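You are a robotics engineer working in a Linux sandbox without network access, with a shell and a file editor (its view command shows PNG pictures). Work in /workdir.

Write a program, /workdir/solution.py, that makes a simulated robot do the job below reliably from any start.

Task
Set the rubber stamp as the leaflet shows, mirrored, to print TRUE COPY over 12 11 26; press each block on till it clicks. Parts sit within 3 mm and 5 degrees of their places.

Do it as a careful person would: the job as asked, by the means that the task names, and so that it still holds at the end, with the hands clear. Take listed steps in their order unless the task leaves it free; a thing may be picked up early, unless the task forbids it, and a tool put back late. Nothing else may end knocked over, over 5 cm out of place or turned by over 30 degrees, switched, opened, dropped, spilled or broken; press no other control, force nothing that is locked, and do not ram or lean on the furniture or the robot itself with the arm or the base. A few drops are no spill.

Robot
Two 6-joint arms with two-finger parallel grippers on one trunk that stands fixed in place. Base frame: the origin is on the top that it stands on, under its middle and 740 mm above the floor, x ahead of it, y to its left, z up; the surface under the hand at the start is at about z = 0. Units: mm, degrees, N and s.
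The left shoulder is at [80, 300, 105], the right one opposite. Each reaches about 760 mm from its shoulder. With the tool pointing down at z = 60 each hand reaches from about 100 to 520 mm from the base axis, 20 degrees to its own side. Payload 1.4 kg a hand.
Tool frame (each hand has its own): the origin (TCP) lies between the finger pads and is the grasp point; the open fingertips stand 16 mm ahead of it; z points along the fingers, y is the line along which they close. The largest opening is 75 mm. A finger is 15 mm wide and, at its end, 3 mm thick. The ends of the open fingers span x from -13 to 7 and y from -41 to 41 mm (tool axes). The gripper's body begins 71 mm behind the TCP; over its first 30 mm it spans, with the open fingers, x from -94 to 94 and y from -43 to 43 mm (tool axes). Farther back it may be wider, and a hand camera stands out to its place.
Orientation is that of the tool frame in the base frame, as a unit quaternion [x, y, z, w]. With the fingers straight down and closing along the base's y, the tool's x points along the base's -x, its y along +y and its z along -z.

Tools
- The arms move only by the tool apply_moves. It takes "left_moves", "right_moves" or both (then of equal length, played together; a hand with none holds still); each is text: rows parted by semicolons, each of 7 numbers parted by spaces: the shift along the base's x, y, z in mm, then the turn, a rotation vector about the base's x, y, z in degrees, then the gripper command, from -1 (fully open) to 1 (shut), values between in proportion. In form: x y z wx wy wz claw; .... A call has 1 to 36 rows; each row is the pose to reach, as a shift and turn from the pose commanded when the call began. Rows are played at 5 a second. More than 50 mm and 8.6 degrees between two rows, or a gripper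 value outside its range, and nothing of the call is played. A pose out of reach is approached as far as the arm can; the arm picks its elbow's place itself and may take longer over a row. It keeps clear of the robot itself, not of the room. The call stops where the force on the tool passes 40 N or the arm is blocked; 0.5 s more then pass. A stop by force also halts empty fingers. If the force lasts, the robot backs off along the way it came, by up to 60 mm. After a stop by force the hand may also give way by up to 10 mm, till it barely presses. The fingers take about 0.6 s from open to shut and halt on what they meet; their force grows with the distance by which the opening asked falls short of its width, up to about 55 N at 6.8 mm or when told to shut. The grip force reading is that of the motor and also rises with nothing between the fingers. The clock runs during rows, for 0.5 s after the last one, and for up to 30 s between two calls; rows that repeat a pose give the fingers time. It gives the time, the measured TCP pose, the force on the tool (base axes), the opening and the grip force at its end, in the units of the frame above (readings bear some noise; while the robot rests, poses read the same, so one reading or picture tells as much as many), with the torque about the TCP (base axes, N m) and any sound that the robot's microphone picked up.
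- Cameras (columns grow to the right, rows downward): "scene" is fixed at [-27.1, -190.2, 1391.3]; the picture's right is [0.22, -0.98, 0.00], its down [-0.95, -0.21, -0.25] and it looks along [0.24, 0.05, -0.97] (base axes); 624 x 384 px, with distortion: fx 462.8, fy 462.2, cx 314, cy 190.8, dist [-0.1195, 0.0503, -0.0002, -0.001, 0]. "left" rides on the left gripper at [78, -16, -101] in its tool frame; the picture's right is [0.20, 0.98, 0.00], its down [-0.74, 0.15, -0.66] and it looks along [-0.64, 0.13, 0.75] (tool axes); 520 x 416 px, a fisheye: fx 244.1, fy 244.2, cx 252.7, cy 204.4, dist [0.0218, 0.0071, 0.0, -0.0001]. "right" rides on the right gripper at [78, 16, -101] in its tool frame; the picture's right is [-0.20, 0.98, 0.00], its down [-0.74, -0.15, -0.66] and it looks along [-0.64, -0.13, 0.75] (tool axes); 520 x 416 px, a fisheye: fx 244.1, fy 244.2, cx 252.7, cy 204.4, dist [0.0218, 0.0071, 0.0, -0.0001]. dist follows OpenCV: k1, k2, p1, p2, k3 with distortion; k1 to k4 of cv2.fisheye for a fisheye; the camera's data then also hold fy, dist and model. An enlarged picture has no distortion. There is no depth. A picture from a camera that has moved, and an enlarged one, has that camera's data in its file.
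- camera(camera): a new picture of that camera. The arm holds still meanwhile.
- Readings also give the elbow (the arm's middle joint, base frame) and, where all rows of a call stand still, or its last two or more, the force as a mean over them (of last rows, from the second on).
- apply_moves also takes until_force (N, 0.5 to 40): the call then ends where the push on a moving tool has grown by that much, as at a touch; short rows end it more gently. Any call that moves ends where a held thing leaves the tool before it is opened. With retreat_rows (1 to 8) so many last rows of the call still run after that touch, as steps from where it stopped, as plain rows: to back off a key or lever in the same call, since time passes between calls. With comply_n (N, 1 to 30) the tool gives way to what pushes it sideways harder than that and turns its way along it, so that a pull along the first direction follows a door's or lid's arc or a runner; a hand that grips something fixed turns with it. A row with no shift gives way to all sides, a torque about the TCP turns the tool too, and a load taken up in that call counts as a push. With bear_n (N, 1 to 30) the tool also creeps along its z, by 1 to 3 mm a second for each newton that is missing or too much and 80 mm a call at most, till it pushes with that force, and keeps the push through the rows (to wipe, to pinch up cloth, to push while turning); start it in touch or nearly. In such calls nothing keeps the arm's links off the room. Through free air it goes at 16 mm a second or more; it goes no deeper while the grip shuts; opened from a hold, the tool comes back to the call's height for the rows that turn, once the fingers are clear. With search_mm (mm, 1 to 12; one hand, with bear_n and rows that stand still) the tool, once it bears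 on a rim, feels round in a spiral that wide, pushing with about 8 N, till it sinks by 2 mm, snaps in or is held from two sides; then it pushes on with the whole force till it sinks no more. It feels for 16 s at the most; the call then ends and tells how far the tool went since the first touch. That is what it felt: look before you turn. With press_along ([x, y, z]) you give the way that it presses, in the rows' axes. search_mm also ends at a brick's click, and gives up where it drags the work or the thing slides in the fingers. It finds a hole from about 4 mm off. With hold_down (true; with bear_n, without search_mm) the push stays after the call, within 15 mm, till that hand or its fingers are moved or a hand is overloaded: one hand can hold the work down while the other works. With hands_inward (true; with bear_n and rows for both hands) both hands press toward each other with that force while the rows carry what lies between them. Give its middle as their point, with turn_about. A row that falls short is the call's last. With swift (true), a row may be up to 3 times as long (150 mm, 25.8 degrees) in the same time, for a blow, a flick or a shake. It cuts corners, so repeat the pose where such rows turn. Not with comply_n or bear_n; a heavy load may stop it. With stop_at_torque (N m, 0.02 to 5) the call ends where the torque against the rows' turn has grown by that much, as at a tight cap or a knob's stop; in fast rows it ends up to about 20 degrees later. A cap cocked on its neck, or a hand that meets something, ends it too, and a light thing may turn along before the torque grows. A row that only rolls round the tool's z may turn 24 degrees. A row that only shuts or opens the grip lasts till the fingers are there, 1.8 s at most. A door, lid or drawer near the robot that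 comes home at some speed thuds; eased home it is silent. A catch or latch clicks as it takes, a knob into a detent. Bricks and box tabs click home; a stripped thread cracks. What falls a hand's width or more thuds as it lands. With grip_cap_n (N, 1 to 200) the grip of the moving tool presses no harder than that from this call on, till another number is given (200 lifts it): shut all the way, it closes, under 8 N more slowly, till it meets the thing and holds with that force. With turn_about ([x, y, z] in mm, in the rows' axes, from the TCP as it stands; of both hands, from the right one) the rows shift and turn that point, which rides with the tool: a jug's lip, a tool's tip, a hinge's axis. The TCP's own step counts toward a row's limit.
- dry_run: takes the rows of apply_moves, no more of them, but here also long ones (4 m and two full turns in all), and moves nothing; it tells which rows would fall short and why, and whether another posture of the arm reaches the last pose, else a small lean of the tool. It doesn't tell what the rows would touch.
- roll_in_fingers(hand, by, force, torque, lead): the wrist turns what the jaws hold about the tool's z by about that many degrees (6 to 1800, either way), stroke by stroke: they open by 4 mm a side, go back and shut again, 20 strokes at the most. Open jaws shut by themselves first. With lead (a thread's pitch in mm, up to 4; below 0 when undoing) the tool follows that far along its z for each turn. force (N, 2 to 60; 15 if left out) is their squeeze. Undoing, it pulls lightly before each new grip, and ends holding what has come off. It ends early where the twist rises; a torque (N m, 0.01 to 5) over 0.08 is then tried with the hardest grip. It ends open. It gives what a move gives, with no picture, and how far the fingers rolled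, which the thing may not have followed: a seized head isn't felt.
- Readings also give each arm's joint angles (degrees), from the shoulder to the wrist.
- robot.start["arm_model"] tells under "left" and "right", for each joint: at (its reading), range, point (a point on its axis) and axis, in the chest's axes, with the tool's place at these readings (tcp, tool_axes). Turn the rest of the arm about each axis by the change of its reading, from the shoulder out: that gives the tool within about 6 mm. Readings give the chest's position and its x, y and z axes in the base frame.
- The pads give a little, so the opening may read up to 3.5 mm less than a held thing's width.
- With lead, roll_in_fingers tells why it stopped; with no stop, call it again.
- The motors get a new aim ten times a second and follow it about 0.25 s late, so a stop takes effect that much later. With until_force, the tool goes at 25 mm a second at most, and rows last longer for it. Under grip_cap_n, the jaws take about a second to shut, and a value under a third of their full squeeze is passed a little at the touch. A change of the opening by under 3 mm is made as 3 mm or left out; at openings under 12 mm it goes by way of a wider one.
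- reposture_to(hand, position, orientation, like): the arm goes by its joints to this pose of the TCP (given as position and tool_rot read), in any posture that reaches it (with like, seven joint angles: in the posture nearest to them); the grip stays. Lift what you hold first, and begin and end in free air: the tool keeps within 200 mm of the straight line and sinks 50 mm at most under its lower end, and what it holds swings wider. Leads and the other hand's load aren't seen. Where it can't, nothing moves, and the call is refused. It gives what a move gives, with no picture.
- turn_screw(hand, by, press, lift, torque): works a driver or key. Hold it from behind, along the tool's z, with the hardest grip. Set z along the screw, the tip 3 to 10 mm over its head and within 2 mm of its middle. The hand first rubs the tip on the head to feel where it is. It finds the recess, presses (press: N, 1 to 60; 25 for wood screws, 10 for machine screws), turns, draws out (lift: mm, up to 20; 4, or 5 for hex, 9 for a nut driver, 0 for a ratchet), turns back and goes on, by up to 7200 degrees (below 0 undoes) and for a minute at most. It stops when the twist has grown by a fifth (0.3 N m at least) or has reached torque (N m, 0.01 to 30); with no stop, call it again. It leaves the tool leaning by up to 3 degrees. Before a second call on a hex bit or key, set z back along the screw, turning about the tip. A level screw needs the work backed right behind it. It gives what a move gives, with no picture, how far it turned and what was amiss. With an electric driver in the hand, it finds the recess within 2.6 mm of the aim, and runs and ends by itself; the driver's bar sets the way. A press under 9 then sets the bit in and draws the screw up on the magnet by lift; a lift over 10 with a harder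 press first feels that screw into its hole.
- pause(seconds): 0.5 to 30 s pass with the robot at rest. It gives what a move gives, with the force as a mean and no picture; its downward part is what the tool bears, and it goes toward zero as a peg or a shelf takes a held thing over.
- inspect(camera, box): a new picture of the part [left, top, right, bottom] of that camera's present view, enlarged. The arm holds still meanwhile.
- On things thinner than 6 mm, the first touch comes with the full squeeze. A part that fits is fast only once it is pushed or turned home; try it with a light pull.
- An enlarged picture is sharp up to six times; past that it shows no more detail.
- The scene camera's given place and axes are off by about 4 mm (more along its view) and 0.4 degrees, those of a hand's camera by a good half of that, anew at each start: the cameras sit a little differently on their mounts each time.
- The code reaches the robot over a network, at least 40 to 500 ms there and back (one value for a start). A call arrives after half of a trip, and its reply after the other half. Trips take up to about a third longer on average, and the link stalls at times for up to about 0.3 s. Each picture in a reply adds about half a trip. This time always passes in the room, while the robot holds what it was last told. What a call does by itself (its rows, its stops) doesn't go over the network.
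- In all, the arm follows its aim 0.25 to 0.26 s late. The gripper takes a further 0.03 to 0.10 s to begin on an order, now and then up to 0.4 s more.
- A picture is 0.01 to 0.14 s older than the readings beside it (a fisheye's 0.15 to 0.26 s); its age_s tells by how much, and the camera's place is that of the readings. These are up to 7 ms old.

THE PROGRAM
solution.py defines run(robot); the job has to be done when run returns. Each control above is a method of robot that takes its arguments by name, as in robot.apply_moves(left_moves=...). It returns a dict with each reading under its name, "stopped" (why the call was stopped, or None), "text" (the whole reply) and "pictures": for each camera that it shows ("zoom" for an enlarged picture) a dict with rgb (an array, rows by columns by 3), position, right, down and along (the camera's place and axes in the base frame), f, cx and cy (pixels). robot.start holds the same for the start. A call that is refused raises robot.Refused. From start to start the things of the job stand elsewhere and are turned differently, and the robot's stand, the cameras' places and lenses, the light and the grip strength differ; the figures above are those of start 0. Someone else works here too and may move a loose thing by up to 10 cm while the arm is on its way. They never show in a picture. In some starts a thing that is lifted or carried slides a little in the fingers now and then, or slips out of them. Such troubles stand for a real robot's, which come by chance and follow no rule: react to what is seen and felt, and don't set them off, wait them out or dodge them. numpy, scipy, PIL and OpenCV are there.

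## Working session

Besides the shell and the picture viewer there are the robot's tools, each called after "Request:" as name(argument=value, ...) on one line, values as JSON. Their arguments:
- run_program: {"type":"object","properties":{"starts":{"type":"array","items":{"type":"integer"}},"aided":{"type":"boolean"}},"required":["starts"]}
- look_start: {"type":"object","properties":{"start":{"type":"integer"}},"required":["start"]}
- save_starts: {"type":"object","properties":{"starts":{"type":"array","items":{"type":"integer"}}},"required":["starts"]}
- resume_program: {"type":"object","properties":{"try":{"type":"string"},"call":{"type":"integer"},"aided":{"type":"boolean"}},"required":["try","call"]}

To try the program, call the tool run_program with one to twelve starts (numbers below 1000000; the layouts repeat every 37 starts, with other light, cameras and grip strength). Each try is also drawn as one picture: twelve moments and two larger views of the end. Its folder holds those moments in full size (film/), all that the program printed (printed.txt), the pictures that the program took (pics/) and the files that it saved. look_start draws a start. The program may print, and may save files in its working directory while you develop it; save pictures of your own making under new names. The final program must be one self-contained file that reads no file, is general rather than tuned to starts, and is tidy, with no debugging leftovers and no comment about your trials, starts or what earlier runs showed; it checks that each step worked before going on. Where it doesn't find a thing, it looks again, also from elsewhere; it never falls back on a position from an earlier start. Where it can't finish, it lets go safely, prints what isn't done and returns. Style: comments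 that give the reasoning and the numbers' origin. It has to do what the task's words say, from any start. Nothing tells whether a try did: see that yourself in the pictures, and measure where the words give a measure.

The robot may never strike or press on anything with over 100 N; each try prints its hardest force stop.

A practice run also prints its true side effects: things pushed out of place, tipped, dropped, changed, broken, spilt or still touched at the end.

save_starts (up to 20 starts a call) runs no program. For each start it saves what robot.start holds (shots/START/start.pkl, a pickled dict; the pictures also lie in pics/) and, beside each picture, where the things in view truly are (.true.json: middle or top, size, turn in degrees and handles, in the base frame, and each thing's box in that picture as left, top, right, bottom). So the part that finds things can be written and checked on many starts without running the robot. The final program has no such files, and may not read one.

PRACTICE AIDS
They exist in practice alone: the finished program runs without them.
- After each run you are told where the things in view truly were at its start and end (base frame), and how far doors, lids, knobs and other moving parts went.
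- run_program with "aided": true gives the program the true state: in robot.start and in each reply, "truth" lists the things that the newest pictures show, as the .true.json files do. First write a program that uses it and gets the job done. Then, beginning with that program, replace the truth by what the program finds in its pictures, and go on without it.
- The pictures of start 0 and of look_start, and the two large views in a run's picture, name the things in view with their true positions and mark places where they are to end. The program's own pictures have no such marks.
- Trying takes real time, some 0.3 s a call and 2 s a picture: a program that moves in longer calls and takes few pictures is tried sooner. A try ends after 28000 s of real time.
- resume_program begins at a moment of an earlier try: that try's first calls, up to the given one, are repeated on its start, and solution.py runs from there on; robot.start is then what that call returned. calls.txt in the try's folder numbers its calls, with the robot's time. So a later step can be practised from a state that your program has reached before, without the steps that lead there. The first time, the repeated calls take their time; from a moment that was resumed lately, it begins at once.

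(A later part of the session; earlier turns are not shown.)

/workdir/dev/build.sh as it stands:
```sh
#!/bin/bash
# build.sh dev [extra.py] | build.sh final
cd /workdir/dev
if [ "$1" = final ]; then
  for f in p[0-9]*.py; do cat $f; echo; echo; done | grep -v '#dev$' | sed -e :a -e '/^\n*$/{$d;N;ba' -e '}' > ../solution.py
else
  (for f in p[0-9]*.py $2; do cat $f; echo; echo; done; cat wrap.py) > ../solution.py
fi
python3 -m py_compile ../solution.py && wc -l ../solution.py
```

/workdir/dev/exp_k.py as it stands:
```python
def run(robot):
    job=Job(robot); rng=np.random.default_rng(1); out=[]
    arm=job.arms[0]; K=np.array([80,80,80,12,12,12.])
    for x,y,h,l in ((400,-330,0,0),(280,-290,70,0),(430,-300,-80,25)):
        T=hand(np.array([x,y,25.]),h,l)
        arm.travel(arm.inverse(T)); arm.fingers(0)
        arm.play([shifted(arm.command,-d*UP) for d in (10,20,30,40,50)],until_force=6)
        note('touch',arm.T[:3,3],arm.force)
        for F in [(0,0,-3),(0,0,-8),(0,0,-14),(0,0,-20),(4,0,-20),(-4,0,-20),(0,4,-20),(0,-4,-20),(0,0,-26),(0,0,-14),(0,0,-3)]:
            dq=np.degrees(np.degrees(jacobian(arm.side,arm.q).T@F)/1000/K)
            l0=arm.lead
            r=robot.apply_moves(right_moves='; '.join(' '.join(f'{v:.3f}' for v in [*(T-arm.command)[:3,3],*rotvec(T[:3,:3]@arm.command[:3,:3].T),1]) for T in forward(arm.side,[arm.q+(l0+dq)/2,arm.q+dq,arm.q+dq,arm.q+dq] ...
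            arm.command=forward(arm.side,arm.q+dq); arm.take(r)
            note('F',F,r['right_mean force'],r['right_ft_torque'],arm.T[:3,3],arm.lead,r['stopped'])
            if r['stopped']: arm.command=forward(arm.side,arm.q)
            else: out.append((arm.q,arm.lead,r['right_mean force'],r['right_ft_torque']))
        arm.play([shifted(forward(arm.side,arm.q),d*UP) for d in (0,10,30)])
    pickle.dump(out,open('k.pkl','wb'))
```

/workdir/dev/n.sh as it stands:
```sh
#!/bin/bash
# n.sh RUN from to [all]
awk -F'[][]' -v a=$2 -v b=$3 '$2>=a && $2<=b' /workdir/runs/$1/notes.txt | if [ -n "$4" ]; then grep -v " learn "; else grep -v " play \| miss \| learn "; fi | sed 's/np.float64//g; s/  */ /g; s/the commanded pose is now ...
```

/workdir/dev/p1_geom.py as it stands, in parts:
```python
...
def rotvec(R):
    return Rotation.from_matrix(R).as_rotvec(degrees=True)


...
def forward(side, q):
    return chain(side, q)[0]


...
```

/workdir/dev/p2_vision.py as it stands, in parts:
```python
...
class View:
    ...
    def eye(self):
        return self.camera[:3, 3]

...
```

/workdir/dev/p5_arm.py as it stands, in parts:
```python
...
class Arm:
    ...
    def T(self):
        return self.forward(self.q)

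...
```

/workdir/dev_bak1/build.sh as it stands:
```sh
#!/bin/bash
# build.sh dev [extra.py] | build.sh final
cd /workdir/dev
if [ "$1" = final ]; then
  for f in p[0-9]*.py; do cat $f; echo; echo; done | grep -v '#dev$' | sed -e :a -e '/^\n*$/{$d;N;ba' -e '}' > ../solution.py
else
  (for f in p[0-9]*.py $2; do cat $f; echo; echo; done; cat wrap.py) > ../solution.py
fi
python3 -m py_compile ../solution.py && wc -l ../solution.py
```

```bash
cd /workdir/dev; cat > /tmp/a.py <<'E'
import pickle
s,L=pickle.load(open('../runs/016_start0/log.pkl','rb'))
for n,kw,r in L[1:]:
    print(n,{k:(v[-200:] if isinstance(v,str) else v) for k,v in kw.items()}); print(r['text'])
print(s['arm_model']['right'])
E
python3 - < /tmp/a.py; cat p2_vision.py
```

```text
apply_moves {'right_moves': '; 5.658 22.575 -32.086 -1.557 -0.298 -82.462 0.067; 7.282 21.787 -34.521 -1.624 -0.276 -87.913 0.067; 8.873 20.621 -36.968 -1.686 -0.254 -93.365 0.067; 8.873 20.621 -36.968 -1.686 -0.254 -93.365 0.067'}
time: 6.9
left_position: [248.5, 300.9, 268.8]
left_tool_rot: [0.001, 0.953, 0.003, 0.302]
left_wrist_force: [1.2, 1.1, 1.3]
left_ft_torque: [-0.04, -0.06, 0.0]
left_width: 35.0
left_finger_force: 0.1
left_joint angles: [0.0, -29.8, 0.0, 95.2, 79.6, 90.2, -0.2]
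left_elbow: [-51.1, 300.1, 333.9]
right_position: [405.4, -271.9, 80.0]
right_tool_rot: [0.725, 0.689, -0.004, -0.009]
right_wrist_force: [2.3, -0.3, 0.8]
right_ft_torque: [0.01, 0.04, -0.02]
right_width: 35.0
right_finger_force: 0.1
right_joint angles: [-2.8, 17.3, 0.0, 94.9, 68.9, 89.6, 90.1]
right_elbow: [158.1, -305.0, 357.0]
right joints allow a turn about the tool's z of: [20.0, -220.0]
chest position: [-0.1, 0.2, 105.1]
chest axes: [[1.0, 0.0, 0.0], [0.0, 1.0, 0.0], [0.0, 0.0, 1.0]]
apply_moves {'right_moves': '0.913 -35.183 -0.565 -0.480 -30.187 0.067; -22.330 -21.745 -37.778 -0.587 -0.506 -30.377 0.067; -25.517 -22.551 -40.380 -0.608 -0.533 -30.567 0.067; -25.517 -22.551 -40.380 -0.608 -0.533 -30.567 0.067'}
time: 11.0
left_position: [248.5, 300.9, 268.8]
left_tool_rot: [0.001, 0.953, 0.003, 0.302]
left_wrist_force: [1.4, 0.2, 1.4]
left_ft_torque: [-0.02, -0.06, 0.0]
left_width: 35.0
left_finger_force: 0.0
left_joint angles: [0.0, -29.8, 0.0, 95.2, 79.6, 90.2, -0.2]
left_elbow: [-51.1, 300.1, 333.9]
right_position: [380.3, -295.8, 39.9]
right_tool_rot: [0.882, 0.472, -0.004, -0.002]
right_wrist_force: [2.2, -0.5, 0.6]
right_ft_torque: [0.03, 0.04, -0.01]
right_width: 35.0
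right_finger_force: 0.0
right_joint angles: [-6.2, 9.2, 0.0, 114.3, 57.0, 90.1, 117.5]
right_elbow: [121.9, -306.8, 365.7]
right joints allow a turn about the tool's z of: [0.0, -250.0]
chest position: [-0.1, 0.2, 105.1]
chest axes: [[1.0, 0.0, 0.0], [0.0, 1.0, 0.0], [0.0, 0.0, 1.0]]
{'at': [0.52, 25.92, 0.0, 74.18, 81.19, 89.31, 0.64], 'range': [[-148.0, 173.0], [-88.0, 118.0], [0.0, 0.0], [2.0, 175.0], [-88.0, 88.0], [2.0, 178.0], [-118.0, 118.0]], 'point': [[60.0, -300.0, -40.9], [80.0, -299.8, 0.0], [80.0, -299.8, 0.0], [195.4, -298.7, 237.5], [447.1, -296.5, 253.6], [484.9, -296.1, 178.7], [444.6, -296.1, 144.3]], 'axis': [[0.0, 0.0, 1.0], [-0.0091, 1.0, 0.0], [0.0, 0.0, 0.0], [-0.0091, 1.0, 0.0], [-0.0091, 1.0, 0.0], [-0.9997, -0.0091, 0.0225], [-0.0226, 0.0118, -0.9997]], 'slides': [False, False, False, False, False, False, False], 'tcp': [397.7, -294.4, 14.3], 'tool_axes': [[-0.9997, 0.002, 0.0226], [0.0023, 0.9999, 0.0118], [-0.0226, 0.0118, -0.9997]]}
# ------------------------------------------------------------------------------------------------
# The parts, measured in enlarged pictures.
# Block frame: origin in the middle of the cream body, y toward the glyph's head, z out of its face.
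# Mount frame: origin in the middle of the black plate's top, y toward the row of letters.
# ------------------------------------------------------------------------------------------------

BLOCK = np.array([7.3, 9.1, 8.6])       # half sizes of the body
BLOCK_ROUNDING = 0.45
RELIEF = 1.8                            # the red glyph stands this far proud of it
PLATE = np.array([76.0, 34.0])          # half sizes
PLATE_Z = 82.0
STUD = np.array([4.0, 5.0, 3.0])        # half sizes
STUD_ROUNDING = 0.8
CRADLE = np.array([83.0, 40.0])         # half sizes of the wooden stand that holds the mount
BOARD = np.array([99.0, 49.0, 10.0])    # half sizes and height of the board under it
CORNERS = grid([-1, 1], [-1, 1], [-1, 1])

# The leaflet is an A3 sheet that leans back on a stand; its frame lies in the middle of its foot.
SHEET = pose(spin(0, 63), (0, -96, 0))
LEAFLET = np.array([(x, y, z) for x in (-210, 210) for y, z in ((-96, 0), (96, 0), (39, 265))], float)
# Its six drawings: left, right, bottom, top on the sheet, and lightness against the paper's.
DRAWINGS = [(-192, -70, 167, 218, 0.2), (-60, 62, 160, 212, 0.45), (73, 195, 160, 212, 0.45),
            (-195, -73, 30, 85, 0.55), (-62, 60, 45, 100, 0.3), (72, 194, 36, 91, 0.3)]


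def arc(x, y, rx, ry, start, end):
    return [(x + rx * math.cos(a), y + ry * math.sin(a)) for a in np.radians(np.linspace(start, end, 14))]


# The glyphs' strokes as they print; on a block they are mirrored.
STROKE = 2.0
BOWL = [(-4.4, -6.3), (-4.4, 6.3)] + arc(0.9, 2.9, 3.5, 3.4, 90, -90) + [(-4.4, -0.5)]
GLYPHS = {
    'T': [[(-4.7, 6.3), (4.7, 6.3)], [(0, 6.3), (0, -6.3)]],
    'R': [BOWL, [(0, -0.5), (4.4, -6.3)]],
    'U': [[(-4.4, 6.3)] + arc(0, -2, 4.4, 4.3, 180, 360) + [(4.4, 6.3)]],
    'E': [[(4.4, 6.3), (-4.4, 6.3), (-4.4, -6.3), (4.4, -6.3)], [(-4.4, 0), (2.7, 0)]],
    'C': [arc(0, 0, 4.7, 6.3, 45, 315)],
    'O': [arc(0, 0, 4.7, 6.3, 0, 180), arc(0, 0, 4.7, 6.3, 180, 360)],
    'P': [BOWL],
    'Y': [[(-4.7, 6.3), (0, 0), (4.7, 6.3)], [(0, 0), (0, -6.3)]],
    '1': [[(-3, 3.6), (0.5, 6.3), (0.5, -6.3)], [(-3, -6.3), (3.6, -6.3)]],
    '2': [arc(0, 2.7, 4.2, 3.6, 165, -40) + [(-4.4, -6.3), (4.4, -6.3)]],
    '6': [arc(0, -2.5, 4.2, 3.8, 0, 360), [(-4.2, -2.5)] + arc(1, 0, 5.2, 6.3, 180, 65)],
}

# Glyph, stud and leaflet step of each place. Seen from above the text runs from right to left.
PLACES = ([(g, x, 20.0, 0) for g, x in zip('TRUE', (61, 45, 29, 13))]
          + [(g, x, 20.0, 1) for g, x in zip('COPY', (-13, -29, -45, -61))]
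          + [(g, x, -20.0, 2) for g, x in zip('121126', (50, 34, 8, -8, -34, -50))])
STUDS = np.array([(x, y, 0.0) for _, x, y, _ in PLACES])


# ------------------------------------------------------------------------------------------------
# Pictures
# ------------------------------------------------------------------------------------------------

def ramp(x, low, high):
    return np.clip((x - low) / (high - low), 0, 1)


def camera_pose(picture):
    axes = np.array([picture['right'], picture['down'], picture['along']], float).T
    return pose(Rotation.from_matrix(axes).as_matrix(), picture['position'])


def lens_pixels(picture, points):
    """Where points of the camera's frame fall in its whole, distorted picture."""
    points = np.atleast_2d(points)
    r = np.maximum(norm(points[:, :2]), 1e-6)
    k = picture['dist']
    if picture.get('model') == 'fisheye':
        t = np.arctan2(r, points[:, 2])
        bent = t * (1 + k[0] * t ** 2 + k[1] * t ** 4)
    else:
        t = np.minimum(r / np.maximum(points[:, 2], 1e-6), 1.5)
        bent = t * (1 + k[0] * t ** 2 + k[1] * t ** 4)
    return points[:, :2] * (picture['f'] * bent / r)[:, None] + [picture['cx'], picture['cy']]


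class View:
    """An enlarged (so undistorted) picture, its camera's pose, and its colours sorted by material."""

    def __init__(self, picture, camera):
        self.camera = camera
        self.f, self.centre = picture['f'], np.array([picture['cx'], picture['cy']])
        self.rgb = cv2.GaussianBlur(np.asarray(picture['rgb'], np.float32), (0, 0), 0.8)
        self.size = np.array(self.rgb.shape[1::-1])
        red, green, blue = (cv2.GaussianBlur(self.rgb, (0, 0), 0.6)[..., c] + 6 for c in range(3))
        # Log ratios of the channels do not change with the light's strength.
        self.greenness = np.log(green / red)
        self.warmth = np.log(red / blue)
        self.light = green
        # In red, cream blocks and bright studs both stand out best; the root evens out the grain.
        self.relief = np.sqrt(self.rgb[..., 0])
        self.covered = np.zeros(green.shape, bool)      # pixels known to show the robot
        # The green table is in every picture and serves as the measure for cast and exposure.
        table = self.greenness > 0.15
        self.table_green = np.median(self.greenness[table]) if table.mean() > 0.01 else 0.3
        self.table_light = np.median(green[table]) if table.mean() > 0.01 else 80.0
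        self.table = self.greenness > 0.55 * self.table_green
        self.red = self.greenness < -0.6

    @property
    def eye(self):
        return self.camera[:3, 3]

    def pixels(self, points):
        p = (np.asarray(points, float) - self.eye) @ self.camera[:3, :3]
        return p[..., :2] / np.maximum(p[..., 2:], 1e-3) * self.f + self.centre

    def on_level(self, pixels, z):
        """The points at height z that these pixels show."""
        xy = (np.asarray(pixels, float) - self.centre) / self.f
        rays = np.concatenate([xy, np.ones_like(xy[..., :1])], -1) @ self.camera[:3, :3].T
        return self.eye + rays * ((z - self.eye[2]) / np.minimum(rays[..., 2:], -1e-3))

    def scale(self, point):
        """Pixels to the millimetre at a point."""
        return self.f / max((point - self.eye) @ self.camera[:3, 2], 1.0)

    def inside(self, pixels, border=0):
        return ((pixels >= border) & (pixels <= self.size - 1 - border)).all(-1)

    def sample(self, image, pixels):
        """Values at pixels (any shape x 2), interpolated; zero outside the picture."""
        uv = np.clip(pixels, -9, 9999).astype(np.float32).reshape(-1, 2)
        n = len(uv)
        uv = np.resize(uv, (n // 1024 + 1, 1024, 2))    # remap wants a map of moderate sides
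        values = cv2.remap(image.astype(np.float32, copy=False), uv, None, cv2.INTER_LINEAR)
        return values.reshape(-1, *image.shape[2:])[:n].reshape(pixels.shape[:-1] + image.shape[2:])

    def shows(self, points, border=0):
        """Which points are in the picture and not behind the robot."""
        pixels = self.pixels(points)
        return self.inside(pixels, border) & (self.sample(self.covered, pixels) < 0.5)

    def outline(self, points, grow=0):
        """Mask of the convex outline of some points."""
        mask = np.zeros(self.rgb.shape[:2], np.uint8)
        points = points[(points - self.eye) @ self.camera[:3, 2] > 5]
        if len(points) < 3:
            return mask > 0
        hull = cv2.convexHull(np.clip(self.pixels(points), -2e4, 2e4).astype(np.int32))
        cv2.fillConvexPoly(mask, hull, 1)
        if grow >= 1:
            cv2.polylines(mask, [hull], True, 1, int(2 * grow))
        return mask > 0


def hidden(eye, points, boxes):
    """Which points lie behind one of the boxes (pose, half sizes), seen from the eye."""
    result = np.zeros(len(points), bool)
    for T, half in boxes:
        Ti = inv(T)
        start = place(Ti, eye)
        ray = place(Ti, points) - start
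        ray[np.abs(ray) < 1e-9] = 1e-9
        a, b = (-half - start) / ray, (half - start) / ray
        enter, leave = np.minimum(a, b).max(1), np.maximum(a, b).min(1)
        result |= (enter < leave) & (leave > 0) & (enter < 1 - 0.6 / norm(ray))
    return result


def box_edges(half, radius, eye, centre=np.zeros(3), shiny=False):
    """Sample points on a rounded box's visible edges: place, direction, and a direction to the lighter side.

    The last is zero for edges between two visible faces, where either side may be the lighter.
    Of a shiny box only the top is plain. It is bright as far round as it mirrors what is above it.
    """
    rows = []
    for k, si, sj in itertools.product(range(3), (-1, 1), (-1, 1)):
        along, corner = np.eye(3)[k], np.roll([0.0, si, sj], k)
        middle = centre + corner * (half - radius)
        sight = unit((eye - middle) * (1 - along))
        facing = (unit(eye - middle) * corner)[corner != 0]
        if shiny:
            if corner[2] <= 0:
                continue
            normal = unit(sight + corner * [1, 1, 0])
            lighter = -corner * [1, 1, 0]
        elif facing.max() < 0.1:
            continue                    # hidden, or behind a face so foreshortened that its edges run together
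        elif facing.min() < 0:
            normal = unit(corner - sight * (corner @ sight))
            lighter = -normal
        else:
            normal, lighter = unit(corner), np.zeros(3)
        for t in np.linspace(-1, 1, int(2 * half[k] / 1.2)) * (half[k] - radius - 0.8):
            rows.append([middle + radius * normal + t * along, along, lighter])
    return np.array(rows).reshape(-1, 3, 3)


class Fit:
    """A pose found in a picture and the covariance of its twist.

    support: the share of its edges that were found. length: how many mm of plain edge it explains.
    """

    def __init__(self, T, covariance, support=0.0, length=0.0):
        self.T, self.covariance, self.support, self.length = T, covariance, support, length


def edge_pixels(view, T, edges):
    """Each sample's pixel, the directions along and across its edge, and which side is lighter (0: either)."""
    uv, ahead, aside = (view.pixels(place(T, edges[:, 0] + 0.01 * step)) for step in (0, edges[:, 1], edges[:, 2]))
    along = (ahead - uv) / norm(ahead - uv)[:, None]
    across = along[:, ::-1] * [1, -1]
    return uv, along, across, np.sign(((aside - uv) * across).sum(1))


def likely_shifts(view, T, edges, span):
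    """The three shifts across the view, up to span mm, at which the edges best meet the picture's."""
    scale = view.scale(T[:3, 3])
    uv, _, across, sense = edge_pixels(view, T, edges)
    steps = np.arange(-span, span + 0.1, 0.5)
    shifts = grid(steps, steps)
    at = uv + scale * shifts[:, None]
    rise = view.sample(view.relief, at + 0.6 * scale * across) - view.sample(view.relief, at - 0.6 * scale * across)
    rise = np.where(sense == 0, np.abs(rise), rise * sense) * view.inside(at, scale)
    score = (np.clip(rise / 2, -0.3, 1).mean(1) - 0.03 * (norm(shifts) / span) ** 2).astype(np.float32)
    peaks = np.nonzero(score == cv2.dilate(score.reshape(len(steps), -1), np.ones((7, 7))).ravel())[0]
    return shifts[peaks[np.argsort(-score[peaks])[:3]]] @ view.camera[:3, :2].T


def fit_edges(view, expected, edges_at, sigma, span=0.0):
    """Moves a pose till its edges lie on the picture's.

    edges_at: gives the visible edge samples for a pose.
    sigma: how well shift and turn are known beforehand, in the thing's own axes.
    span: how far (mm) to search first, if the pose may be off by more than 2 mm.
    """
    prior = np.diag(1 / np.square(np.array(sigma, float)))
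    best = Fit(expected, np.linalg.inv(prior))

    def shown(T):
        edges = edges_at(T)
        return edges[view.shows(place(T, edges[:, 0]), 6)]

    def merit(fit):
        off = twist(inv(expected) @ fit.T)
        return fit.length - 0.5 * off @ prior @ off
    edges = shown(expected)
    if len(edges) < 12:
        return best
    for shift in likely_shifts(view, expected, edges, span) if span else [0]:
        fit = Fit(shifted(expected, shift), None)
        for reaches in ((2.0, 1.4, 1.0), (0.7, 0.5)):
            edges = shown(fit.T)
            fit = snap_edges(view, fit.T, edges, expected, prior, reaches) if len(edges) >= 12 else best
        best = max(best, fit, key=merit)
    return best


def snap_edges(view, T, edges, expected, prior, reaches):
    """Rounds of finding the nearest edges, within so many mm to both sides, and moving the pose to them."""
    scale, points = view.scale(T[:3, 3]), edges[:, 0]
    for reach in reaches:
        uv, along, across, sense = edge_pixels(view, T, edges)
        n = int(max(2, round(reach * scale))) + 2
        steps = np.arange(-n, n + 1.0)
        strip = uv[:, None, None] + steps[:, None, None] * across[:, None, None] \
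            + np.array([-1.5, 0, 1.5])[:, None] * along[:, None, None]
        profile = view.sample(view.relief, strip).mean(2)
        slope = profile[:, 2:] - profile[:, :-2]
        slope = np.where(sense[:, None] == 0, np.abs(slope), slope * sense[:, None])
        best = 1 + (slope[:, 1:-1] * (1 - 0.4 * (steps[2:-2] / n) ** 2)).argmax(1)
        left, peak, right = (slope[np.arange(len(best)), best + d] for d in (-1, 0, 1))
        offset = best + 1 - n + np.clip(0.5 * (left - right) / np.minimum(left - 2 * peak + right, -1e-6), -1, 1)
        peak = peak * (peak >= np.maximum(left, right))
        found = uv + offset[:, None] * across
        J = np.stack([((view.pixels(place(T @ nudge(0.01 * d), points)) - uv) * across).sum(1) / 0.01
                      for d in np.eye(6)], 1)
        miss = offset
        for _ in range(3):
            # Neighbouring samples err alike, so each counts as good to 0.3 mm only.
            weight = ramp(peak, 0.1, 0.4) / (1 + (miss / (0.35 * reach * scale + 0.3)) ** 2) ** 2 / (0.3 * scale) ** 2
            information = J.T @ (J * weight[:, None]) + prior
            T = T @ nudge(np.linalg.solve(information, J.T @ (weight * miss) - prior @ twist(inv(expected) @ T)))
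            miss = ((found - view.pixels(place(T, points))) * across).sum(1)
    near = np.exp(-(miss / max(0.25 * scale, 0.9)) ** 2)
    return Fit(T, np.linalg.inv(information), np.mean((peak > 0.16) & (near > 0.37)), 1.2 * near @ ramp(peak, 0.1, 0.7))
```

```bash
cd /workdir/dev; cat p3_find.py
```

```text
# ------------------------------------------------------------------------------------------------
# Finding things in pictures
# ------------------------------------------------------------------------------------------------

def best_level_pose(score, middle, spans, steps):
    """Grid search over x, y and yaw, narrowed twice; gives the pose and its score."""
    middle, spans, steps = (np.array(a, float) for a in (middle, spans, steps))
    for _ in range(3):
        trials = middle + grid(*[np.arange(-span, span + 1e-6, step) for span, step in zip(spans, steps)])
        scores = np.concatenate([score(flat(*part.T)) for part in np.array_split(trials, len(trials) // 5000 + 1)])
        middle, spans, steps = trials[scores.argmax()], steps, steps / 3
    return flat(*middle), scores.max()


def find_mount(views):
    """The mount's rough pose (either way round): a dark plate in a frame of orange wood."""
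    plate = grid(np.linspace(-70, 70, 8), [-30, -8, 8, 30], [PLATE_Z])
    wood = np.concatenate([grid([-93, 93], [-42, -14, 14, 42], [8]), grid([-60, 0, 60], [-45, 45], [8]),
                           grid([-82, 82], [-25, 25], [30, 75]), grid([-62, 62], [-40, 40], [30, 65])])
    maps = []
    for view in views:
        orange = ramp(-view.greenness, 0.15, 0.3) * ramp(view.warmth, 0.3, 0.5)
        dark = ramp(-view.light / view.table_light, -1.0, -0.7) * (1 - orange) * ~view.table
        maps.append(np.dstack([dark, orange, np.ones_like(dark)]) * ~view.covered[..., None])

    def score(poses):
        result = 1.0
        for channel, points in enumerate((plate, wood)):
            total = sum(v.sample(m, v.pixels(place(poses, points))).mean(1) for v, m in zip(views, maps))
            result = result * total[:, channel] / (total[:, 2] + 0.3)
        return result
    foot, best = best_level_pose(score, (380, 0, -90), (300, 360, 90), (12, 12, 12))
    return shifted(foot, PLATE_Z * UP), best


def find_leaflet(views, middle, spans):
    """The leaflet's pose: where the pictures best correlate with its paper, drawings and foot."""
    spots = grid(np.r_[-203, -170, -130, -90, -40, 0, 40, 90, 130, 170, 203],
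                 np.r_[8, 20, 55, 75, 115, 148, 178, 200, 232, 268], [0])
    shade = np.ones(len(spots))
    for left, right, bottom, top, lightness in DRAWINGS:
        shade[(spots[:, 0] > left) & (spots[:, 0] < right) & (spots[:, 1] > bottom) & (spots[:, 1] < top)] = lightness
    table = np.concatenate([grid(np.linspace(-200, 200, 11), [-104], [0]), grid([-220, 220], [-100, -90], [0])])
    points = np.concatenate([place(SHEET, spots), table])
    shade = np.r_[shade, np.full(len(table), 0.4)]
    maps = [np.dstack([np.log(cv2.GaussianBlur(v.light, (0, 0), 1.2)), ~v.covered]).astype(np.float32) for v in views]

    def score(poses):
        total, count = 0.0, 0.3 * len(points)
        for view, image in zip(views, maps):
            values = view.sample(image, view.pixels(place(poses, points)))
            seen = values[..., 1] > 0.99
            n = seen.sum(1)
            a, b = ((x - (x * seen).sum(1, keepdims=True) / np.maximum(n, 1)[:, None]) * seen
                    for x in (values[..., 0], np.log(shade)))
            total = total + n * (a * b).sum(1) / np.sqrt(((a * a).sum(1) + 0.02 * n + 1) * ((b * b).sum(1) + 1))
            count = count + n
        return total / count
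    return best_level_pose(score, middle, spans, (12, 12, 4))


def search_studs(view, mount):
    """The empty mount's pose (either way round) from the bright spots on its plate; None if they do not match."""
    scale, top = view.scale(mount[:3, 3]), 2 * STUD[2]
    light = np.log(view.light)
    contrast = cv2.GaussianBlur(light, (0, 0), 2.2 * scale) - cv2.GaussianBlur(light, (0, 0), 5 * scale)
    peaks = (contrast == cv2.dilate(contrast, np.ones((int(7 * scale) | 1,) * 2))) & (contrast > 0.08) & ~view.covered
    peaks &= cv2.blur(view.table.astype(np.float32), (int(14 * scale),) * 2) < 0.2
    pixels = np.argwhere(peaks)[np.argsort(-contrast[peaks]), ::-1].astype(float)
    spots = place(inv(mount), view.on_level(pixels, mount[2, 3] + top)) @ [1, 1j, 0]
    pixels, spots = pixels[np.abs(spots) < 150][:40], spots[np.abs(spots) < 150][:40]
    studs = STUDS @ [1, 1j, 0]
    # Any two spots may be any two studs that lie far apart. As complex numbers, the ratio is scale and turn.
    i, j, k, m = grid(range(len(spots)), range(len(spots)), range(14), range(14)).astype(int).T
    ratio = (spots[i] - spots[j]) / (studs[k] - studs[m] + 1e-9)
    keep = (k < m) & (np.abs(studs[k] - studs[m]) > 70) & (np.abs(ratio * np.sign(ratio.real) - 1) < 0.35)
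    if len(spots) < 8 or not keep.any():
        return None
    laid = spots[i[keep], None] + ratio[keep, None] * (studs - studs[k[keep], None])
    gaps = np.abs(laid[..., None] - spots)
    best, lens = (np.inf, None), np.array([[view.f, 0, view.centre[0]], [0, view.f, view.centre[1]], [0, 0, 1]])
    for trial in np.argsort(np.minimum(gaps.min(2), 6).sum(1))[:30]:
        gap, turned = gaps[trial], ratio[keep][trial].real < 0
        T = inv(view.camera) @ mount @ pose(spin(2, 180 * turned))
        for reach in (6, 4, 2.5):
            near = gap.min(1) < reach
            if near.sum() < 8:
                break
            _, turn, shift = cv2.solvePnP(STUDS[near] + top * UP, pixels[gap.argmin(1)[near]], lens, None,
                                          cv2.Rodrigues(T[:3, :3].copy())[0], T[:3, 3:].copy(), True)
            T = pose(cv2.Rodrigues(turn)[0], shift[:, 0])
            gap = norm(view.pixels(place(view.camera @ T, STUDS + top * UP))[:, None] - pixels) / scale
        else:
            best = min(best, (np.minimum(gap.min(1), 2.5).sum(), view.camera @ T), key=lambda found: found[0])
    return best[1]


def block_boxes(T):
    """A block's body and its glyph, as boxes."""
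    return [(T, BLOCK), (T @ pose(p=(0, 0, BLOCK[2])), np.array([5.8, 7.4, RELIEF]))]


def seat(index):
    """The pose, in the mount's frame, of a block that is home on its stud."""
    return pose(p=STUDS[index] + [0, 0, BLOCK[2]])


def fit_mount(view, mount, filled, sigma, span=0.0, boxes=()):
    """The mount's exact pose, from its free studs and from the blocks that sit on it."""
    eye = place(inv(mount), view.eye)
    boxes = [(inv(mount) @ T, half + 1.5) for T, half in boxes]
    edges = []
    for index, stud in enumerate(STUDS):
        if index in filled:
            edges.append(box_edges(BLOCK, BLOCK_ROUNDING, eye, seat(index)[:3, 3]))
            boxes += block_boxes(seat(index))
        else:
            edges.append(box_edges(STUD, STUD_ROUNDING, eye, stud + [0, 0, STUD[2]], shiny=True))
    edges = np.concatenate(edges)
    edges = edges[~hidden(eye, edges[:, 0], boxes)]
    return fit_edges(view, mount, lambda T: edges, sigma, span)


def fit_block(view, expected, sigma, span=0.0, boxes=()):
    """A block's exact pose. The glyph and the given boxes may hide some of its edges."""
    def edges_at(T):
        edges = box_edges(BLOCK, BLOCK_ROUNDING, place(inv(T), view.eye))
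        return edges[~hidden(view.eye, place(T, edges[:, 0]), block_boxes(T)[1:] + list(boxes))]
    return fit_edges(view, expected, edges_at, sigma, span)


def on_face(T, slide, turn, lift, tilt):
    """Sigmas for fit_block of a block that can slide and turn on a face, the one nearest to level in T."""
    normal = np.arange(3) == np.abs(T[2, :3]).argmax()
    return np.r_[np.where(normal, lift, slide), np.where(normal, turn, tilt)]


def block_mask(view):
    """Pixels that may belong to a block: cream or red, so neither table, wood nor anything dark."""
    cream = (view.greenness > -0.22) & (view.warmth > -0.12) & (view.light > 0.6 * view.table_light)
    red = cv2.dilate(view.red.astype(np.uint8), np.ones((5, 5))) > 0     # with its blurred rim
    return (cream | red) & ~view.table & ~view.covered


def find_blobs(view, mask, level=0.0):
    """Patches of a block's size that hold a bright face: their places and their pixels."""
    count, labels, stats, middles = cv2.connectedComponentsWithStats(mask.astype(np.uint8), connectivity=4)
    blobs = []
    for k in range(1, count):
        point = view.on_level(middles[k], level + 8)
        ray = point - view.eye
        # A block shows 270 to 480 mm2, by the side it is seen from; the picture's rim stretches it.
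        area = stats[k, cv2.CC_STAT_AREA] / view.scale(point) ** 2 * (unit(ray) @ view.camera[:3, 2])
        if 130 < area < 1000 and stats[k, 2:4].max() < 60 * view.scale(point) and ray[2] < -0.25 * norm(ray):
            pixels = labels == k
            if np.percentile(view.light[pixels], 85) > 1.3 * view.table_light:
                blobs.append((point, pixels))
    return blobs


def face_doubt(view, T, boxes=()):
    """How badly the picture contradicts which way a block faces: glyph red, socket hollow, other faces plain."""
    scale, eye = view.scale(T[:3, 3]), place(inv(T), view.eye)
    red = view.red & view.outline(place(T, CORNERS * (BLOCK + 2.5)))
    glyph = view.outline(place(block_boxes(T)[1][0], CORNERS * block_boxes(T)[1][1]), 0.5 * scale)
    if eye[2] < BLOCK[2]:
        glyph &= ~view.outline(place(T, CORNERS * (BLOCK - 0.6)))
    doubt = min((red & ~glyph).sum() / scale ** 2 / 6, 1.0)
    across = grid([1], np.linspace(-1, 1, 12), np.linspace(-1, 1, 12))
    for axis in range(3):
        sense = np.sign(eye[axis])
        points = place(T, np.roll(across * [sense, 0.75, 0.75], axis, 1) * BLOCK)
        shown = view.shows(points) & ~hidden(view.eye, points, boxes)
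        weight = ramp((abs(eye[axis]) - BLOCK[axis]) / norm(eye), 0.1, 0.25) * (shown.mean() > 0.6)
        if weight and axis == 2 and sense > 0:
            doubt += weight * (1 - ramp(view.sample(view.red, view.pixels(points[shown])).mean(), 0.03, 0.15))
        elif weight:
            # Shading changes evenly over a plain face; what is left over comes from a socket or a glyph.
            light = np.log(view.sample(view.light, view.pixels(points[shown])))
            terms = np.c_[across, across[:, 1:] ** 2][shown]
            rough = np.std(light - terms @ np.linalg.lstsq(terms, light, rcond=None)[0])
            doubt += 0.7 * weight * abs(ramp(rough, 0.035, 0.075) - (axis == 2))    # plain 0.02, socket 0.12
    return doubt


def resting_block(view, pixels, level=0.0):
    """The pose of the block that a patch shows, on whichever face it rests; None if that is not plain."""
    rows, columns = np.nonzero(pixels)
    spots = np.stack([columns, rows], 1)
    middle = view.on_level(spots.mean(0), level + 8)
    cream = spots[view.greenness[rows, columns] > -0.22]
    if len(cream) < 30:
        return None
    # First the yaw of a like cube, from the outline's reach in 24 directions.
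    ways = np.array(arc(0, 0, 1, 1, 0, 166) + arc(0, 0, 1, 1, 180, 346))
    cubes = flat(middle[0], middle[1], np.arange(0.0, 90, 3), level + 8.3)
    miss = (cream @ ways.T).max(0) - (view.pixels(place(cubes, CORNERS * 8.3)) @ ways.T).max(1)
    slide = miss @ np.linalg.pinv(ways).T
    cost = np.abs(miss - slide @ ways.T).mean(1)
    peaks = [k for k in np.argsort(cost) if cost[k] <= min(cost[k - 1], cost[(k + 1) % len(cost)])][:2]
    ranked = []
    for k, quarter, (axis, rest) in itertools.product(peaks, (0, 90), (
            (0, spin(1, -90)), (1, spin(0, 90)), (2, np.eye(3)))):
        centre = view.on_level(view.pixels(cubes[k, :3, 3]) + slide[k], level + BLOCK[axis])
        for flip in (np.eye(3), spin(1 if axis == 1 else 0, 180)):
            R = cubes[k, :3, :3] @ spin(2, quarter) @ rest @ flip
            fit = fit_block(view, pose(R, centre + RELIEF * max(-R[2, 2], 0) * UP), on_face(R, 5, 8, 2, 1), 3.0)
            ranked.append((fit.support + fit.length / 150 - 0.5 * face_doubt(view, fit.T), fit))
    score, fit = max(ranked, key=lambda entry: entry[0])
    rival = max(other for other, each in ranked if each.T[:3, 2] @ fit.T[:3, 2] < 0.5)
    note('   resting', round(score, 2), round(rival, 2), round(fit.support, 2), round(fit.length), round(face_doubt(view, fit.T), 2)) #dev
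    return fit if fit.support > 0.6 and score > max(rival + 0.12, 0.9) else None


def read_glyph(view, T):
    """The glyph on a block that faces the camera, and its pose the right way round; or None."""
    eye = place(inv(T), view.eye)
    if unit(eye)[2] < 0.45:
        return None
    fine, half = 5, 11                  # cells to the mm, and half the side of the patch compared
    across = np.arange(-half * fine, half * fine) / fine
    spots = grid(across, across, [BLOCK[2] + RELIEF])[:, [1, 0, 2]]
    seen = view.sample(ramp(-view.greenness, 0.3, 0.7), view.pixels(place(T, spots))).reshape(len(across), -1)
    seen = cv2.GaussianBlur(seen, (0, 0), 1.5)
    scores = {}
    for (name, strokes), sense in itertools.product(GLYPHS.items(), (1, -1)):
        drawn = np.zeros(seen.shape, np.uint8)
        for depth in np.linspace(0, RELIEF, 5):     # the raised glyph shows its flanks too
            lines = [((np.array(s) * [-sense, sense] + eye[:2] / eye[2] * depth + half) * fine * 16).astype(np.int32)
                     for s in strokes]
            cv2.polylines(drawn, lines, False, 1, int(STROKE * fine), shift=4)
        drawn = cv2.GaussianBlur(drawn.astype(np.float32), (0, 0), 1.5)[fine:-fine, fine:-fine]
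        scores[name, sense] = cv2.matchTemplate(seen, drawn, cv2.TM_CCOEFF_NORMED).max()
    ranked = sorted(scores, key=scores.get, reverse=True)
    (name, sense), rival = ranked[0], next(key for key in ranked[1:] if ranked[0][0] + key[0] != 'OO')
    note('glyph', name, sense, round(scores[name, sense], 3), rival, round(scores[rival], 3)) #dev
    if scores[name, sense] < 0.8 or scores[name, sense] - scores[rival] < 0.02:
        return None
    return name, T if sense == 1 or name == 'O' else T @ pose(spin(2, 180))


def find_fingertip(view, tip, root):
    """The pixel of a dark finger's far end, looked for near the point tip; root lies on the finger."""
    scale, at = view.scale(tip), view.pixels(tip)
    way = unit(at - view.pixels(root))
    across = np.arange(-9, 9, 0.1) * scale
    patch = at + grid(across, across).reshape(len(across), -1, 2) @ np.array([way, way[::-1] * [1, -1]])
    if not view.inside(patch).all():
        return None
    colour = np.dstack([np.log(view.sample(view.light, patch)), 2 * view.sample(view.greenness, patch)])
    first = colour[:15].reshape(-1, 2)
    finger = np.median(first[np.argsort(first.sum(1))[:len(first) // 8]], 0)
    unlike = np.maximum(colour - finger, 0).sum(2)
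    behind = np.median(unlike[-30:])
    _, labels = cv2.connectedComponents((unlike < 0.5 * min(behind, 1.2)).astype(np.uint8))
    row = labels[5][labels[5] > 0]
    if behind < 0.4 or not len(row):
        return None
    rows, columns = np.nonzero(labels == np.bincount(row).argmax())
    end = rows > rows.max() - 15        # the last 1.5 mm
    if rows.max() > len(across) - 10 or not 100 < end.sum() < 700:
        return None
    return patch[rows[end], columns[end]].mean(0)
```

```bash
cd /workdir/dev; sed -i 's/((400,-330,0,0),(280,-290,70,0),(430,-300,-80,25))/((400,-330,180,0),(280,-290,110,0),(430,-300,-100,25))/' exp_k.py; ./build.sh dev exp_k.py
```

```text
1968 ../solution.py
```

Request:
run_program(starts=[0,37])

```text
start 0: the program ran to its end; ended at 78 s after 48 calls; force stops 0; side effects: none; picture: runs/017_start0/film.png
truly, at the start (base frame, mm): letter t block middle [208.0, -40.0, 7.0], turned 112.0 degrees; letter r block middle [172.0, -115.0, 7.0], turned 178.0 degrees; letter u block middle [95.0, 25.0, 7.0], turned -85.0 degrees; letter e block middle [322.0, -429.0, 7.0], turned -53.0 degrees; letter c block middle [452.0, 74.0, 7.0], turned 176.0 degrees; letter o block middle [400.0, 30.0, 7.0], turned -119.0 degrees; letter p block middle [420.0, -42.0, 7.0], turned -179.0 degrees; letter y block middle [351.0, -199.0, 7.0], turned -111.0 degrees; figure one block middle [215.0, -364.0, 7.0], turned 7.0 degrees; figure two block middle [278.0, 139.0, 7.0], turned -166.0 degrees; figure one block middle [154.0, -238.0, 7.0], turned 32.0 degrees; figure one block middle [496.0, -113.0, 7.0], turned 75.0 degrees; figure two block middle [325.0, 125.0, 7.0], turned -55.0 degrees; figure six block middle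 [297.0, 207.0, 7.0], turned -173.0 degrees; stamp mount middle [314.0, -49.0, 51.0], turned -81.0 degrees; leaflet middle [640.0, -40.0, 133.0], turned -87.0 degrees
truly, at the end (base frame, mm): letter t block middle [208.0, -40.0, 7.0], turned 112.0 degrees; letter r block middle [172.0, -115.0, 7.0], turned 178.0 degrees; letter u block middle [95.0, 25.0, 7.0], turned -85.0 degrees; letter e block middle [322.0, -429.0, 7.0], turned -53.0 degrees; letter c block middle [452.0, 74.0, 7.0], turned 176.0 degrees; letter o block middle [400.0, 30.0, 7.0], turned -119.0 degrees; letter p block middle [420.0, -42.0, 7.0], turned -179.0 degrees; letter y block middle [351.0, -199.0, 7.0], turned -111.0 degrees; figure two block middle [278.0, 139.0, 7.0], turned -166.0 degrees; figure one block middle [154.0, -238.0, 7.0], turned 32.0 degrees; figure one block middle [496.0, -113.0, 7.0], turned 75.0 degrees; figure two block middle [325.0, 125.0, 7.0], turned -55.0 degrees; figure six block middle [297.0, 207.0, 7.0], turned -173.0 degrees; stamp mount middle [314.0, -49.0, 51.0], turned -81.0 degrees; leaflet middle [640.0, -40.0, 133.0], turned -87.0 degrees
calls 48 real s 81 cpu 1

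start 37: the program ran to its end; ended at 90 s after 48 calls; force stops 0; side effects: none; picture: runs/017_start37/film.png
truly, at the start (base frame, mm): letter t block middle [208.0, -40.0, 7.0], turned 112.0 degrees; letter r block middle [172.0, -115.0, 7.0], turned 178.0 degrees; letter u block middle [95.0, 25.0, 7.0], turned -85.0 degrees; letter e block middle [322.0, -429.0, 7.0], turned -53.0 degrees; letter c block middle [452.0, 74.0, 7.0], turned 176.0 degrees; letter o block middle [400.0, 30.0, 7.0], turned -119.0 degrees; letter p block middle [420.0, -42.0, 7.0], turned -179.0 degrees; letter y block middle [351.0, -199.0, 7.0], turned -111.0 degrees; figure one block middle [215.0, -364.0, 7.0], turned 7.0 degrees; figure two block middle [278.0, 139.0, 7.0], turned -166.0 degrees; figure one block middle [154.0, -238.0, 7.0], turned 32.0 degrees; figure one block middle [496.0, -113.0, 7.0], turned 75.0 degrees; figure two block middle [325.0, 125.0, 7.0], turned -55.0 degrees; figure six block middle [297.0, 207.0, 7.0], turned -173.0 degrees; stamp mount middle [314.0, -49.0, 51.0], turned -81.0 degrees; leaflet middle [640.0, -40.0, 133.0], turned -87.0 degrees
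truly, at the end (base frame, mm): letter t block middle [208.0, -40.0, 7.0], turned 112.0 degrees; letter r block middle [172.0, -115.0, 7.0], turned 178.0 degrees; letter u block middle [95.0, 25.0, 7.0], turned -85.0 degrees; letter e block middle [322.0, -429.0, 7.0], turned -53.0 degrees; letter c block middle [452.0, 74.0, 7.0], turned 176.0 degrees; letter o block middle [400.0, 30.0, 7.0], turned -119.0 degrees; letter p block middle [420.0, -42.0, 7.0], turned -179.0 degrees; letter y block middle [351.0, -199.0, 7.0], turned -111.0 degrees; figure one block middle [215.0, -364.0, 7.0], turned 7.0 degrees; figure two block middle [278.0, 139.0, 7.0], turned -166.0 degrees; figure one block middle [154.0, -238.0, 7.0], turned 32.0 degrees; figure one block middle [496.0, -113.0, 7.0], turned 75.0 degrees; figure two block middle [325.0, 125.0, 7.0], turned -55.0 degrees; figure six block middle [297.0, 207.0, 7.0], turned -173.0 degrees; stamp mount middle [314.0, -49.0, 51.0], turned -81.0 degrees; leaflet middle [640.0, -40.0, 133.0], turned -87.0 degrees
calls 48 real s 103 cpu 1
```

```bash
cd /workdir/dev; ./n.sh 017_start0 0 50 | cut -c1-170; cat > /tmp/a.py <<'E'
import pickle,numpy as np
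exec(open('p1_geom.py').read())
np.set_printoptions(precision=2,suppress=True,linewidth=200)
for run in ('017_start0','017_start37'):
    out=pickle.load(open(f'../runs/{run}/k.pkl','rb'))
    taus=[];leads=[]
    for q,lead,F,M in out:
        T0=forward('right',q); T=forward('right',q+0.01*np.eye(6))
        Jv=(T-T0)[:,:3,3]/np.radians(0.01)/1000
        Jw=rotvec(T[:,:3,:3]@T0[:3,:3].T)/0.01
        taus.append(Jv@F+Jw@M); leads.append(np.radians(lead))
    taus=np.array(taus);leads=np.array(leads)
    for j in range(6):
        A=np.c_[leads[:,j],np.ones(len(leads))]
        k=np.linalg.lstsq(A,taus[:,j],rcond=None)[0]
        print(run,j,k,np.std(taus[:,j]-A@k).round(3),np.std(taus[:,j]).round(3))
E
python3 - < /tmp/a.py
```

```text
[4] touch [ 398.77 -331.34 15.65] [ 0.4 -0.3 0. ]
[5] F (0, 0, -3) [-1.54, 0.49, 1.85] [0.01, -0.08, 0.0] [ 399.51 -330.75 15.16] [-0.1 0.67 0.35 -0.41 -0.06 -0.1 ] None
[6] F (0, 0, -8) [-1.19, 0.56, 6.51] [-0.05, -0.05, 0.01] [ 399.77 -330.84 14.46] [-0. 1.75 1.07 -1.6 -0.16 0.11] None
[7] F (0, 0, -14) [0.6, -0.03, 12.91] [0.03, 0.03, 0.01] [ 399.97 -330.84 13.55] [ 0.01 3.13 1.85 -2.84 -0.29 -0.09] None
[8] F (0, 0, -20) [-1.13, 0.22, 18.13] [-0.01, -0.09, 0.01] [ 399.63 -330.93 12.55] [ 0.01 4.47 2.7 -4.28 -0.41 0.11] None
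[9] F (4, 0, -20) [-3.29, 0.71, 18.5] [-0.01, -0.06, 0.05] [ 400.58 -330.46 12.66] [ 0.05 4.34 1.88 -8.81 -0.55 0. ] None
[10] F (-4, 0, -20) [2.68, 1.0, 18.03] [-0.03, -0.16, 0.02] [ 398.3 -331.45 12.27] [ 0.02 4.65 3.79 -0.32 -0.34 -0.09] None
[11] F (0, 4, -20) [-1.37, -2.44, 19.35] [-0.1, -0.04, -0.01] [ 399.67 -329.33 12.63] [ 0.79 4.66 2.84 -4.02 -3.21 0.76] None
[12] F (0, -4, -20) [-0.42, 3.6, 18.38] [0.03, -0.02, 0.07] [ 399.66 -333.71 12.39] [-0.56 4.48 2.74 -4.78 2.24 -0.65] None
[13] F (0, 0, -26) [-0.28, 0.4, 23.63] [0.04, -0.15, -0.02] [ 399.43 -332.22 11.57] [-0.1 5.88 3.5 -5.75 -0.35 0.04] None
[14] F (0, 0, -14) [0.43, 0.66, 14.62] [-0.05, -0.04, 0.01] [ 399.88 -331.94 13.14] [-0.04 3.37 2.08 -3.33 -0.27 0. ] None
[15] F (0, 0, -3) [1.08, 0.16, 5.7] [0.04, 0.03, 0.02] [ 399.97 -331.62 14.96] [-0.06 0.86 0.6 -0.96 -0.08 0.01] None
[18] in step [-0.08 -0.03 -0.02 -0.08 -0.02 -0. ]
[20] touch [ 280.55 -289.49 19.51] [-1. 0.2 0.3]
[21] F (0, 0, -3) [-0.91, -0.28, 1.65] [0.04, 0.01, 0.04] [ 281.11 -290.09 18.86] [-0.1 0.35 0.4 -0.11 0.25 0.02] None
[22] F (0, 0, -8) [0.69, 0.15, 6.4] [-0.01, 0.03, 0.01] [ 280.89 -290.87 18.3 ] [ 0.12 1.11 1.06 -0.78 1.32 0.13] None
[23] F (0, 0, -14) [0.45, -0.13, 12.63] [0.06, 0.08, 0.03] [ 281.07 -291.12 17.77] [-0.05 1.91 2. -1.47 2.33 -0.06] None
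[24] F (0, 0, -20) [-0.41, 0.16, 18.73] [0.04, 0.06, 0.01] [ 280.98 -291.47 17.04] [ 0.05 2.57 2.96 -2.25 3.47 0.18] None
[25] F (4, 0, -20) [-3.87, 0.3, 19.31] [0.04, 0.1, -0.01] [ 281.82 -291.49 17.27] [ 0.06 2.53 1.99 -6.86 3.2 0.79] None
[26] F (-4, 0, -20) [4.07, -0.46, 20.41] [0.03, 0.05, 0.02] [ 277.72 -291.72 16.38] [ 0. 2.97 3.72 1.59 3.68 -0.62] None
[27] F (0, 4, -20) [0.69, -2.99, 19.59] [-0.01, 0.08, 0.03] [ 280.62 -289.81 17.25] [ 0.33 2.84 3.16 -1.73 0.69 0.35] None
[28] F (0, -4, -20) [0.98, 2.46, 19.81] [0.06, 0.11, 0.0] [ 281.19 -292.47 17.07] [-0.2 2.78 2.78 -2.89 6.4 -0.09] None
[29] F (0, 0, -26) [0.88, -0.72, 23.56] [0.13, 0.05, -0.01] [ 279.63 -291.18 16.19] [-0.21 3.65 3.5 -3.12 4.61 0.14] None
[30] F (0, 0, -14) [0.98, -1.23, 16.01] [0.06, 0.1, 0.01] [ 280.94 -290.94 17.66] [-0.06 2.08 2.28 -1.89 2.52 0.09] None
[31] F (0, 0, -3) [0.28, -1.26, 6.96] [0.02, 0.03, -0.03] [ 281.22 -290.48 18.69] [ 0.06 0.49 0.59 -0.57 0.77 0.01] None
[34] in step [ 0.07 0.02 0.03 -0.08 -0.09 0.1 ]
[36] touch [ 427.5 -309.27 20.65] [-0.7 1.5 0.5]
[37] F (0, 0, -3) [-0.34, -0.92, 2.77] [-0.01, -0.07, 0.03] [ 427.36 -308.67 20.36] [-0.09 0.74 0.46 0.07 0.42 0. ] None
[38] F (0, 0, -8) [0.56, -0.35, 6.68] [0.04, -0.01, -0.02] [ 426.99 -308.87 19.53] [-0.01 1.92 1.28 0.16 1.04 -0.02] None
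[39] F (0, 0, -14) [-0.2, -0.17, 12.31] [-0.02, 0.08, -0.01] [ 426.47 -309.56 18.26] [ 0.02 3.33 2.32 0.16 1.75 -0.03] None
[40] F (0, 0, -20) [-0.86, -0.51, 18.12] [-0.02, -0.02, -0.01] [ 425.95 -310.06 17.21] [-0. 4.89 3.26 0.22 2.55 -0.07] None
[41] F (4, 0, -20) [-2.99, -0.53, 20.67] [-0.04, 0.04, 0.03] [ 427.54 -309.87 17.32] [ 0.02 4.67 2.5 -4.26 2.46 -0.77] None
[42] F (-4, 0, -20) [3.2, 0.29, 20.19] [-0.09, 0.01, 0.01] [ 422.52 -310.38 15.46] [0.05 5.18 3.98 4.2 2.86 0.68] None
[43] F (0, 4, -20) [0.87, -3.63, 21.38] [-0.08, -0.01, -0.03] [ 424.6 -308.37 16.16] [ 0.87 4.92 3.57 0.57 -0.17 0.03] None
[44] F (0, -4, -20) [1.46, 2.86, 21.79] [0.01, 0.07, -0.01] [ 425.84 -313.06 16.53] [-0.65 4.91 3.43 -0.39 5.3 -0.15] None
[45] F (0, 0, -26) [-0.09, 0.33, 24.99] [-0.05, 0.06, -0.01] [ 424.04 -312.28 14.27] [-0.04 6.17 4.22 0.03 3.46 -0.07] None
[46] F (0, 0, -14) [0.33, 0.19, 16.97] [-0.09, 0.04, 0.03] [ 426.59 -311.15 17.86] [-0.14 3.66 2.88 -0.28 2. -0.17] None
[47] F (0, 0, -3) [-2.32, 0.29, 4.12] [-0.02, -0.05, -0.01] [ 427.34 -308.97 19.79] [-0.21 0.9 0.71 -0.16 0.7 -0. ] None
017_start0 0 [-82.89   0.  ] 0.227 0.455
017_start0 1 [-78.14  -0.03] 0.384 2.294
017_start0 2 [-80.85   0.14] 0.423 1.678
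017_start0 3 [-10.85   0.03] 0.177 0.511
017_start0 4 [-10.79  -0.03] 0.066 0.377
017_start0 5 [-9.15  0.  ] 0.034 0.062
017_start37 0 [-81.06  -0.02] 0.234 0.449
017_start37 1 [-78.15  -0.09] 0.288 2.283
017_start37 2 [-77.73  -0.06] 0.336 1.621
017_start37 3 [-9.95  0.03] 0.151 0.465
017_start37 4 [-10.77  -0.02] 0.054 0.375
017_start37 5 [-11.53   0.02] 0.039 0.074
```

```bash
cd /workdir/dev; cat > /tmp/a.py <<'E'
import pickle,re,collections,glob
C=collections.Counter(); H=collections.Counter(); K=collections.Counter(); ex={}
for f in sorted(glob.glob('../runs/015_*/log.pkl')):
    s,L=pickle.load(open(f,'rb'))
    for i,(n,kw,r) in enumerate(L):
        if r.get('stopped'): C[re.sub(r'[-\d.]+','#',r['stopped'])]+=1
        if r.get('heard'): H[re.sub(r'[-\d.]+','#',str(r['heard']))]+=1
        for k in r:
            kk=re.sub(r'[-\d.]+','#',k); K[kk]+=1; ex[kk]=(f[8:20],i+1,str(r[k])[:200])
    del L
for k,v in C.items(): print(v,k)
print(H)
for k,v in K.items():
    if v<500: print(v,k,ex[k])
E
python3 - < /tmp/a.py
```

```text
9 stopped in row # (right hand): the force on the tool passed its limit at # N (the readings are from after the stop); the commanded pose is now the measured one
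3 stopped in row # (right hand): it sank and bears again, or is held from two sides; the commanded pose is now the measured one
1 stopped in row # (right hand): the held thing left the tool; the commanded pose is now the measured one
3 stopped in row # (left hand): it sank and bears again, or is held from two sides; the commanded pose is now the measured one
1 stopped in row # (left hand): the force on the tool passed its limit at # N (the readings are from after the stop); the commanded pose is now the measured one
Counter({'snap': 15})
353 left_mean force ('015_start9/l', 805, '[-0.04, 0.01, 0.0]')
353 right_mean force ('015_start9/l', 805, '[-1.22, -0.78, 9.31]')
52 the right tool went since the first touch ('015_start9/l', 805, '[0.1, -0.2, -0.2]')
15 heard ('015_start9/l', 612, 'snap')
13 stopped in row # (right hand) ('015_start9/l', 812, 'the force on the tool passed its limit at 40 N (the readings are from after the stop); the commanded pose is now the measured one')
5 right hand out of reach, approached as far as the arm can ('015_start0/l', 370, "row 1 (row 1: the arm would meet the robot's body; short by 4.0 mm and 0.0 degrees)")
7 the left tool went since the first touch ('015_start3/l', 518, '[4.7, 6.0, -5.1]')
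4 stopped in row # (left hand) ('015_start3/l', 521, 'the force on the tool passed its limit at 46 N (the readings are from after the stop); the commanded pose is now the measured one')
```

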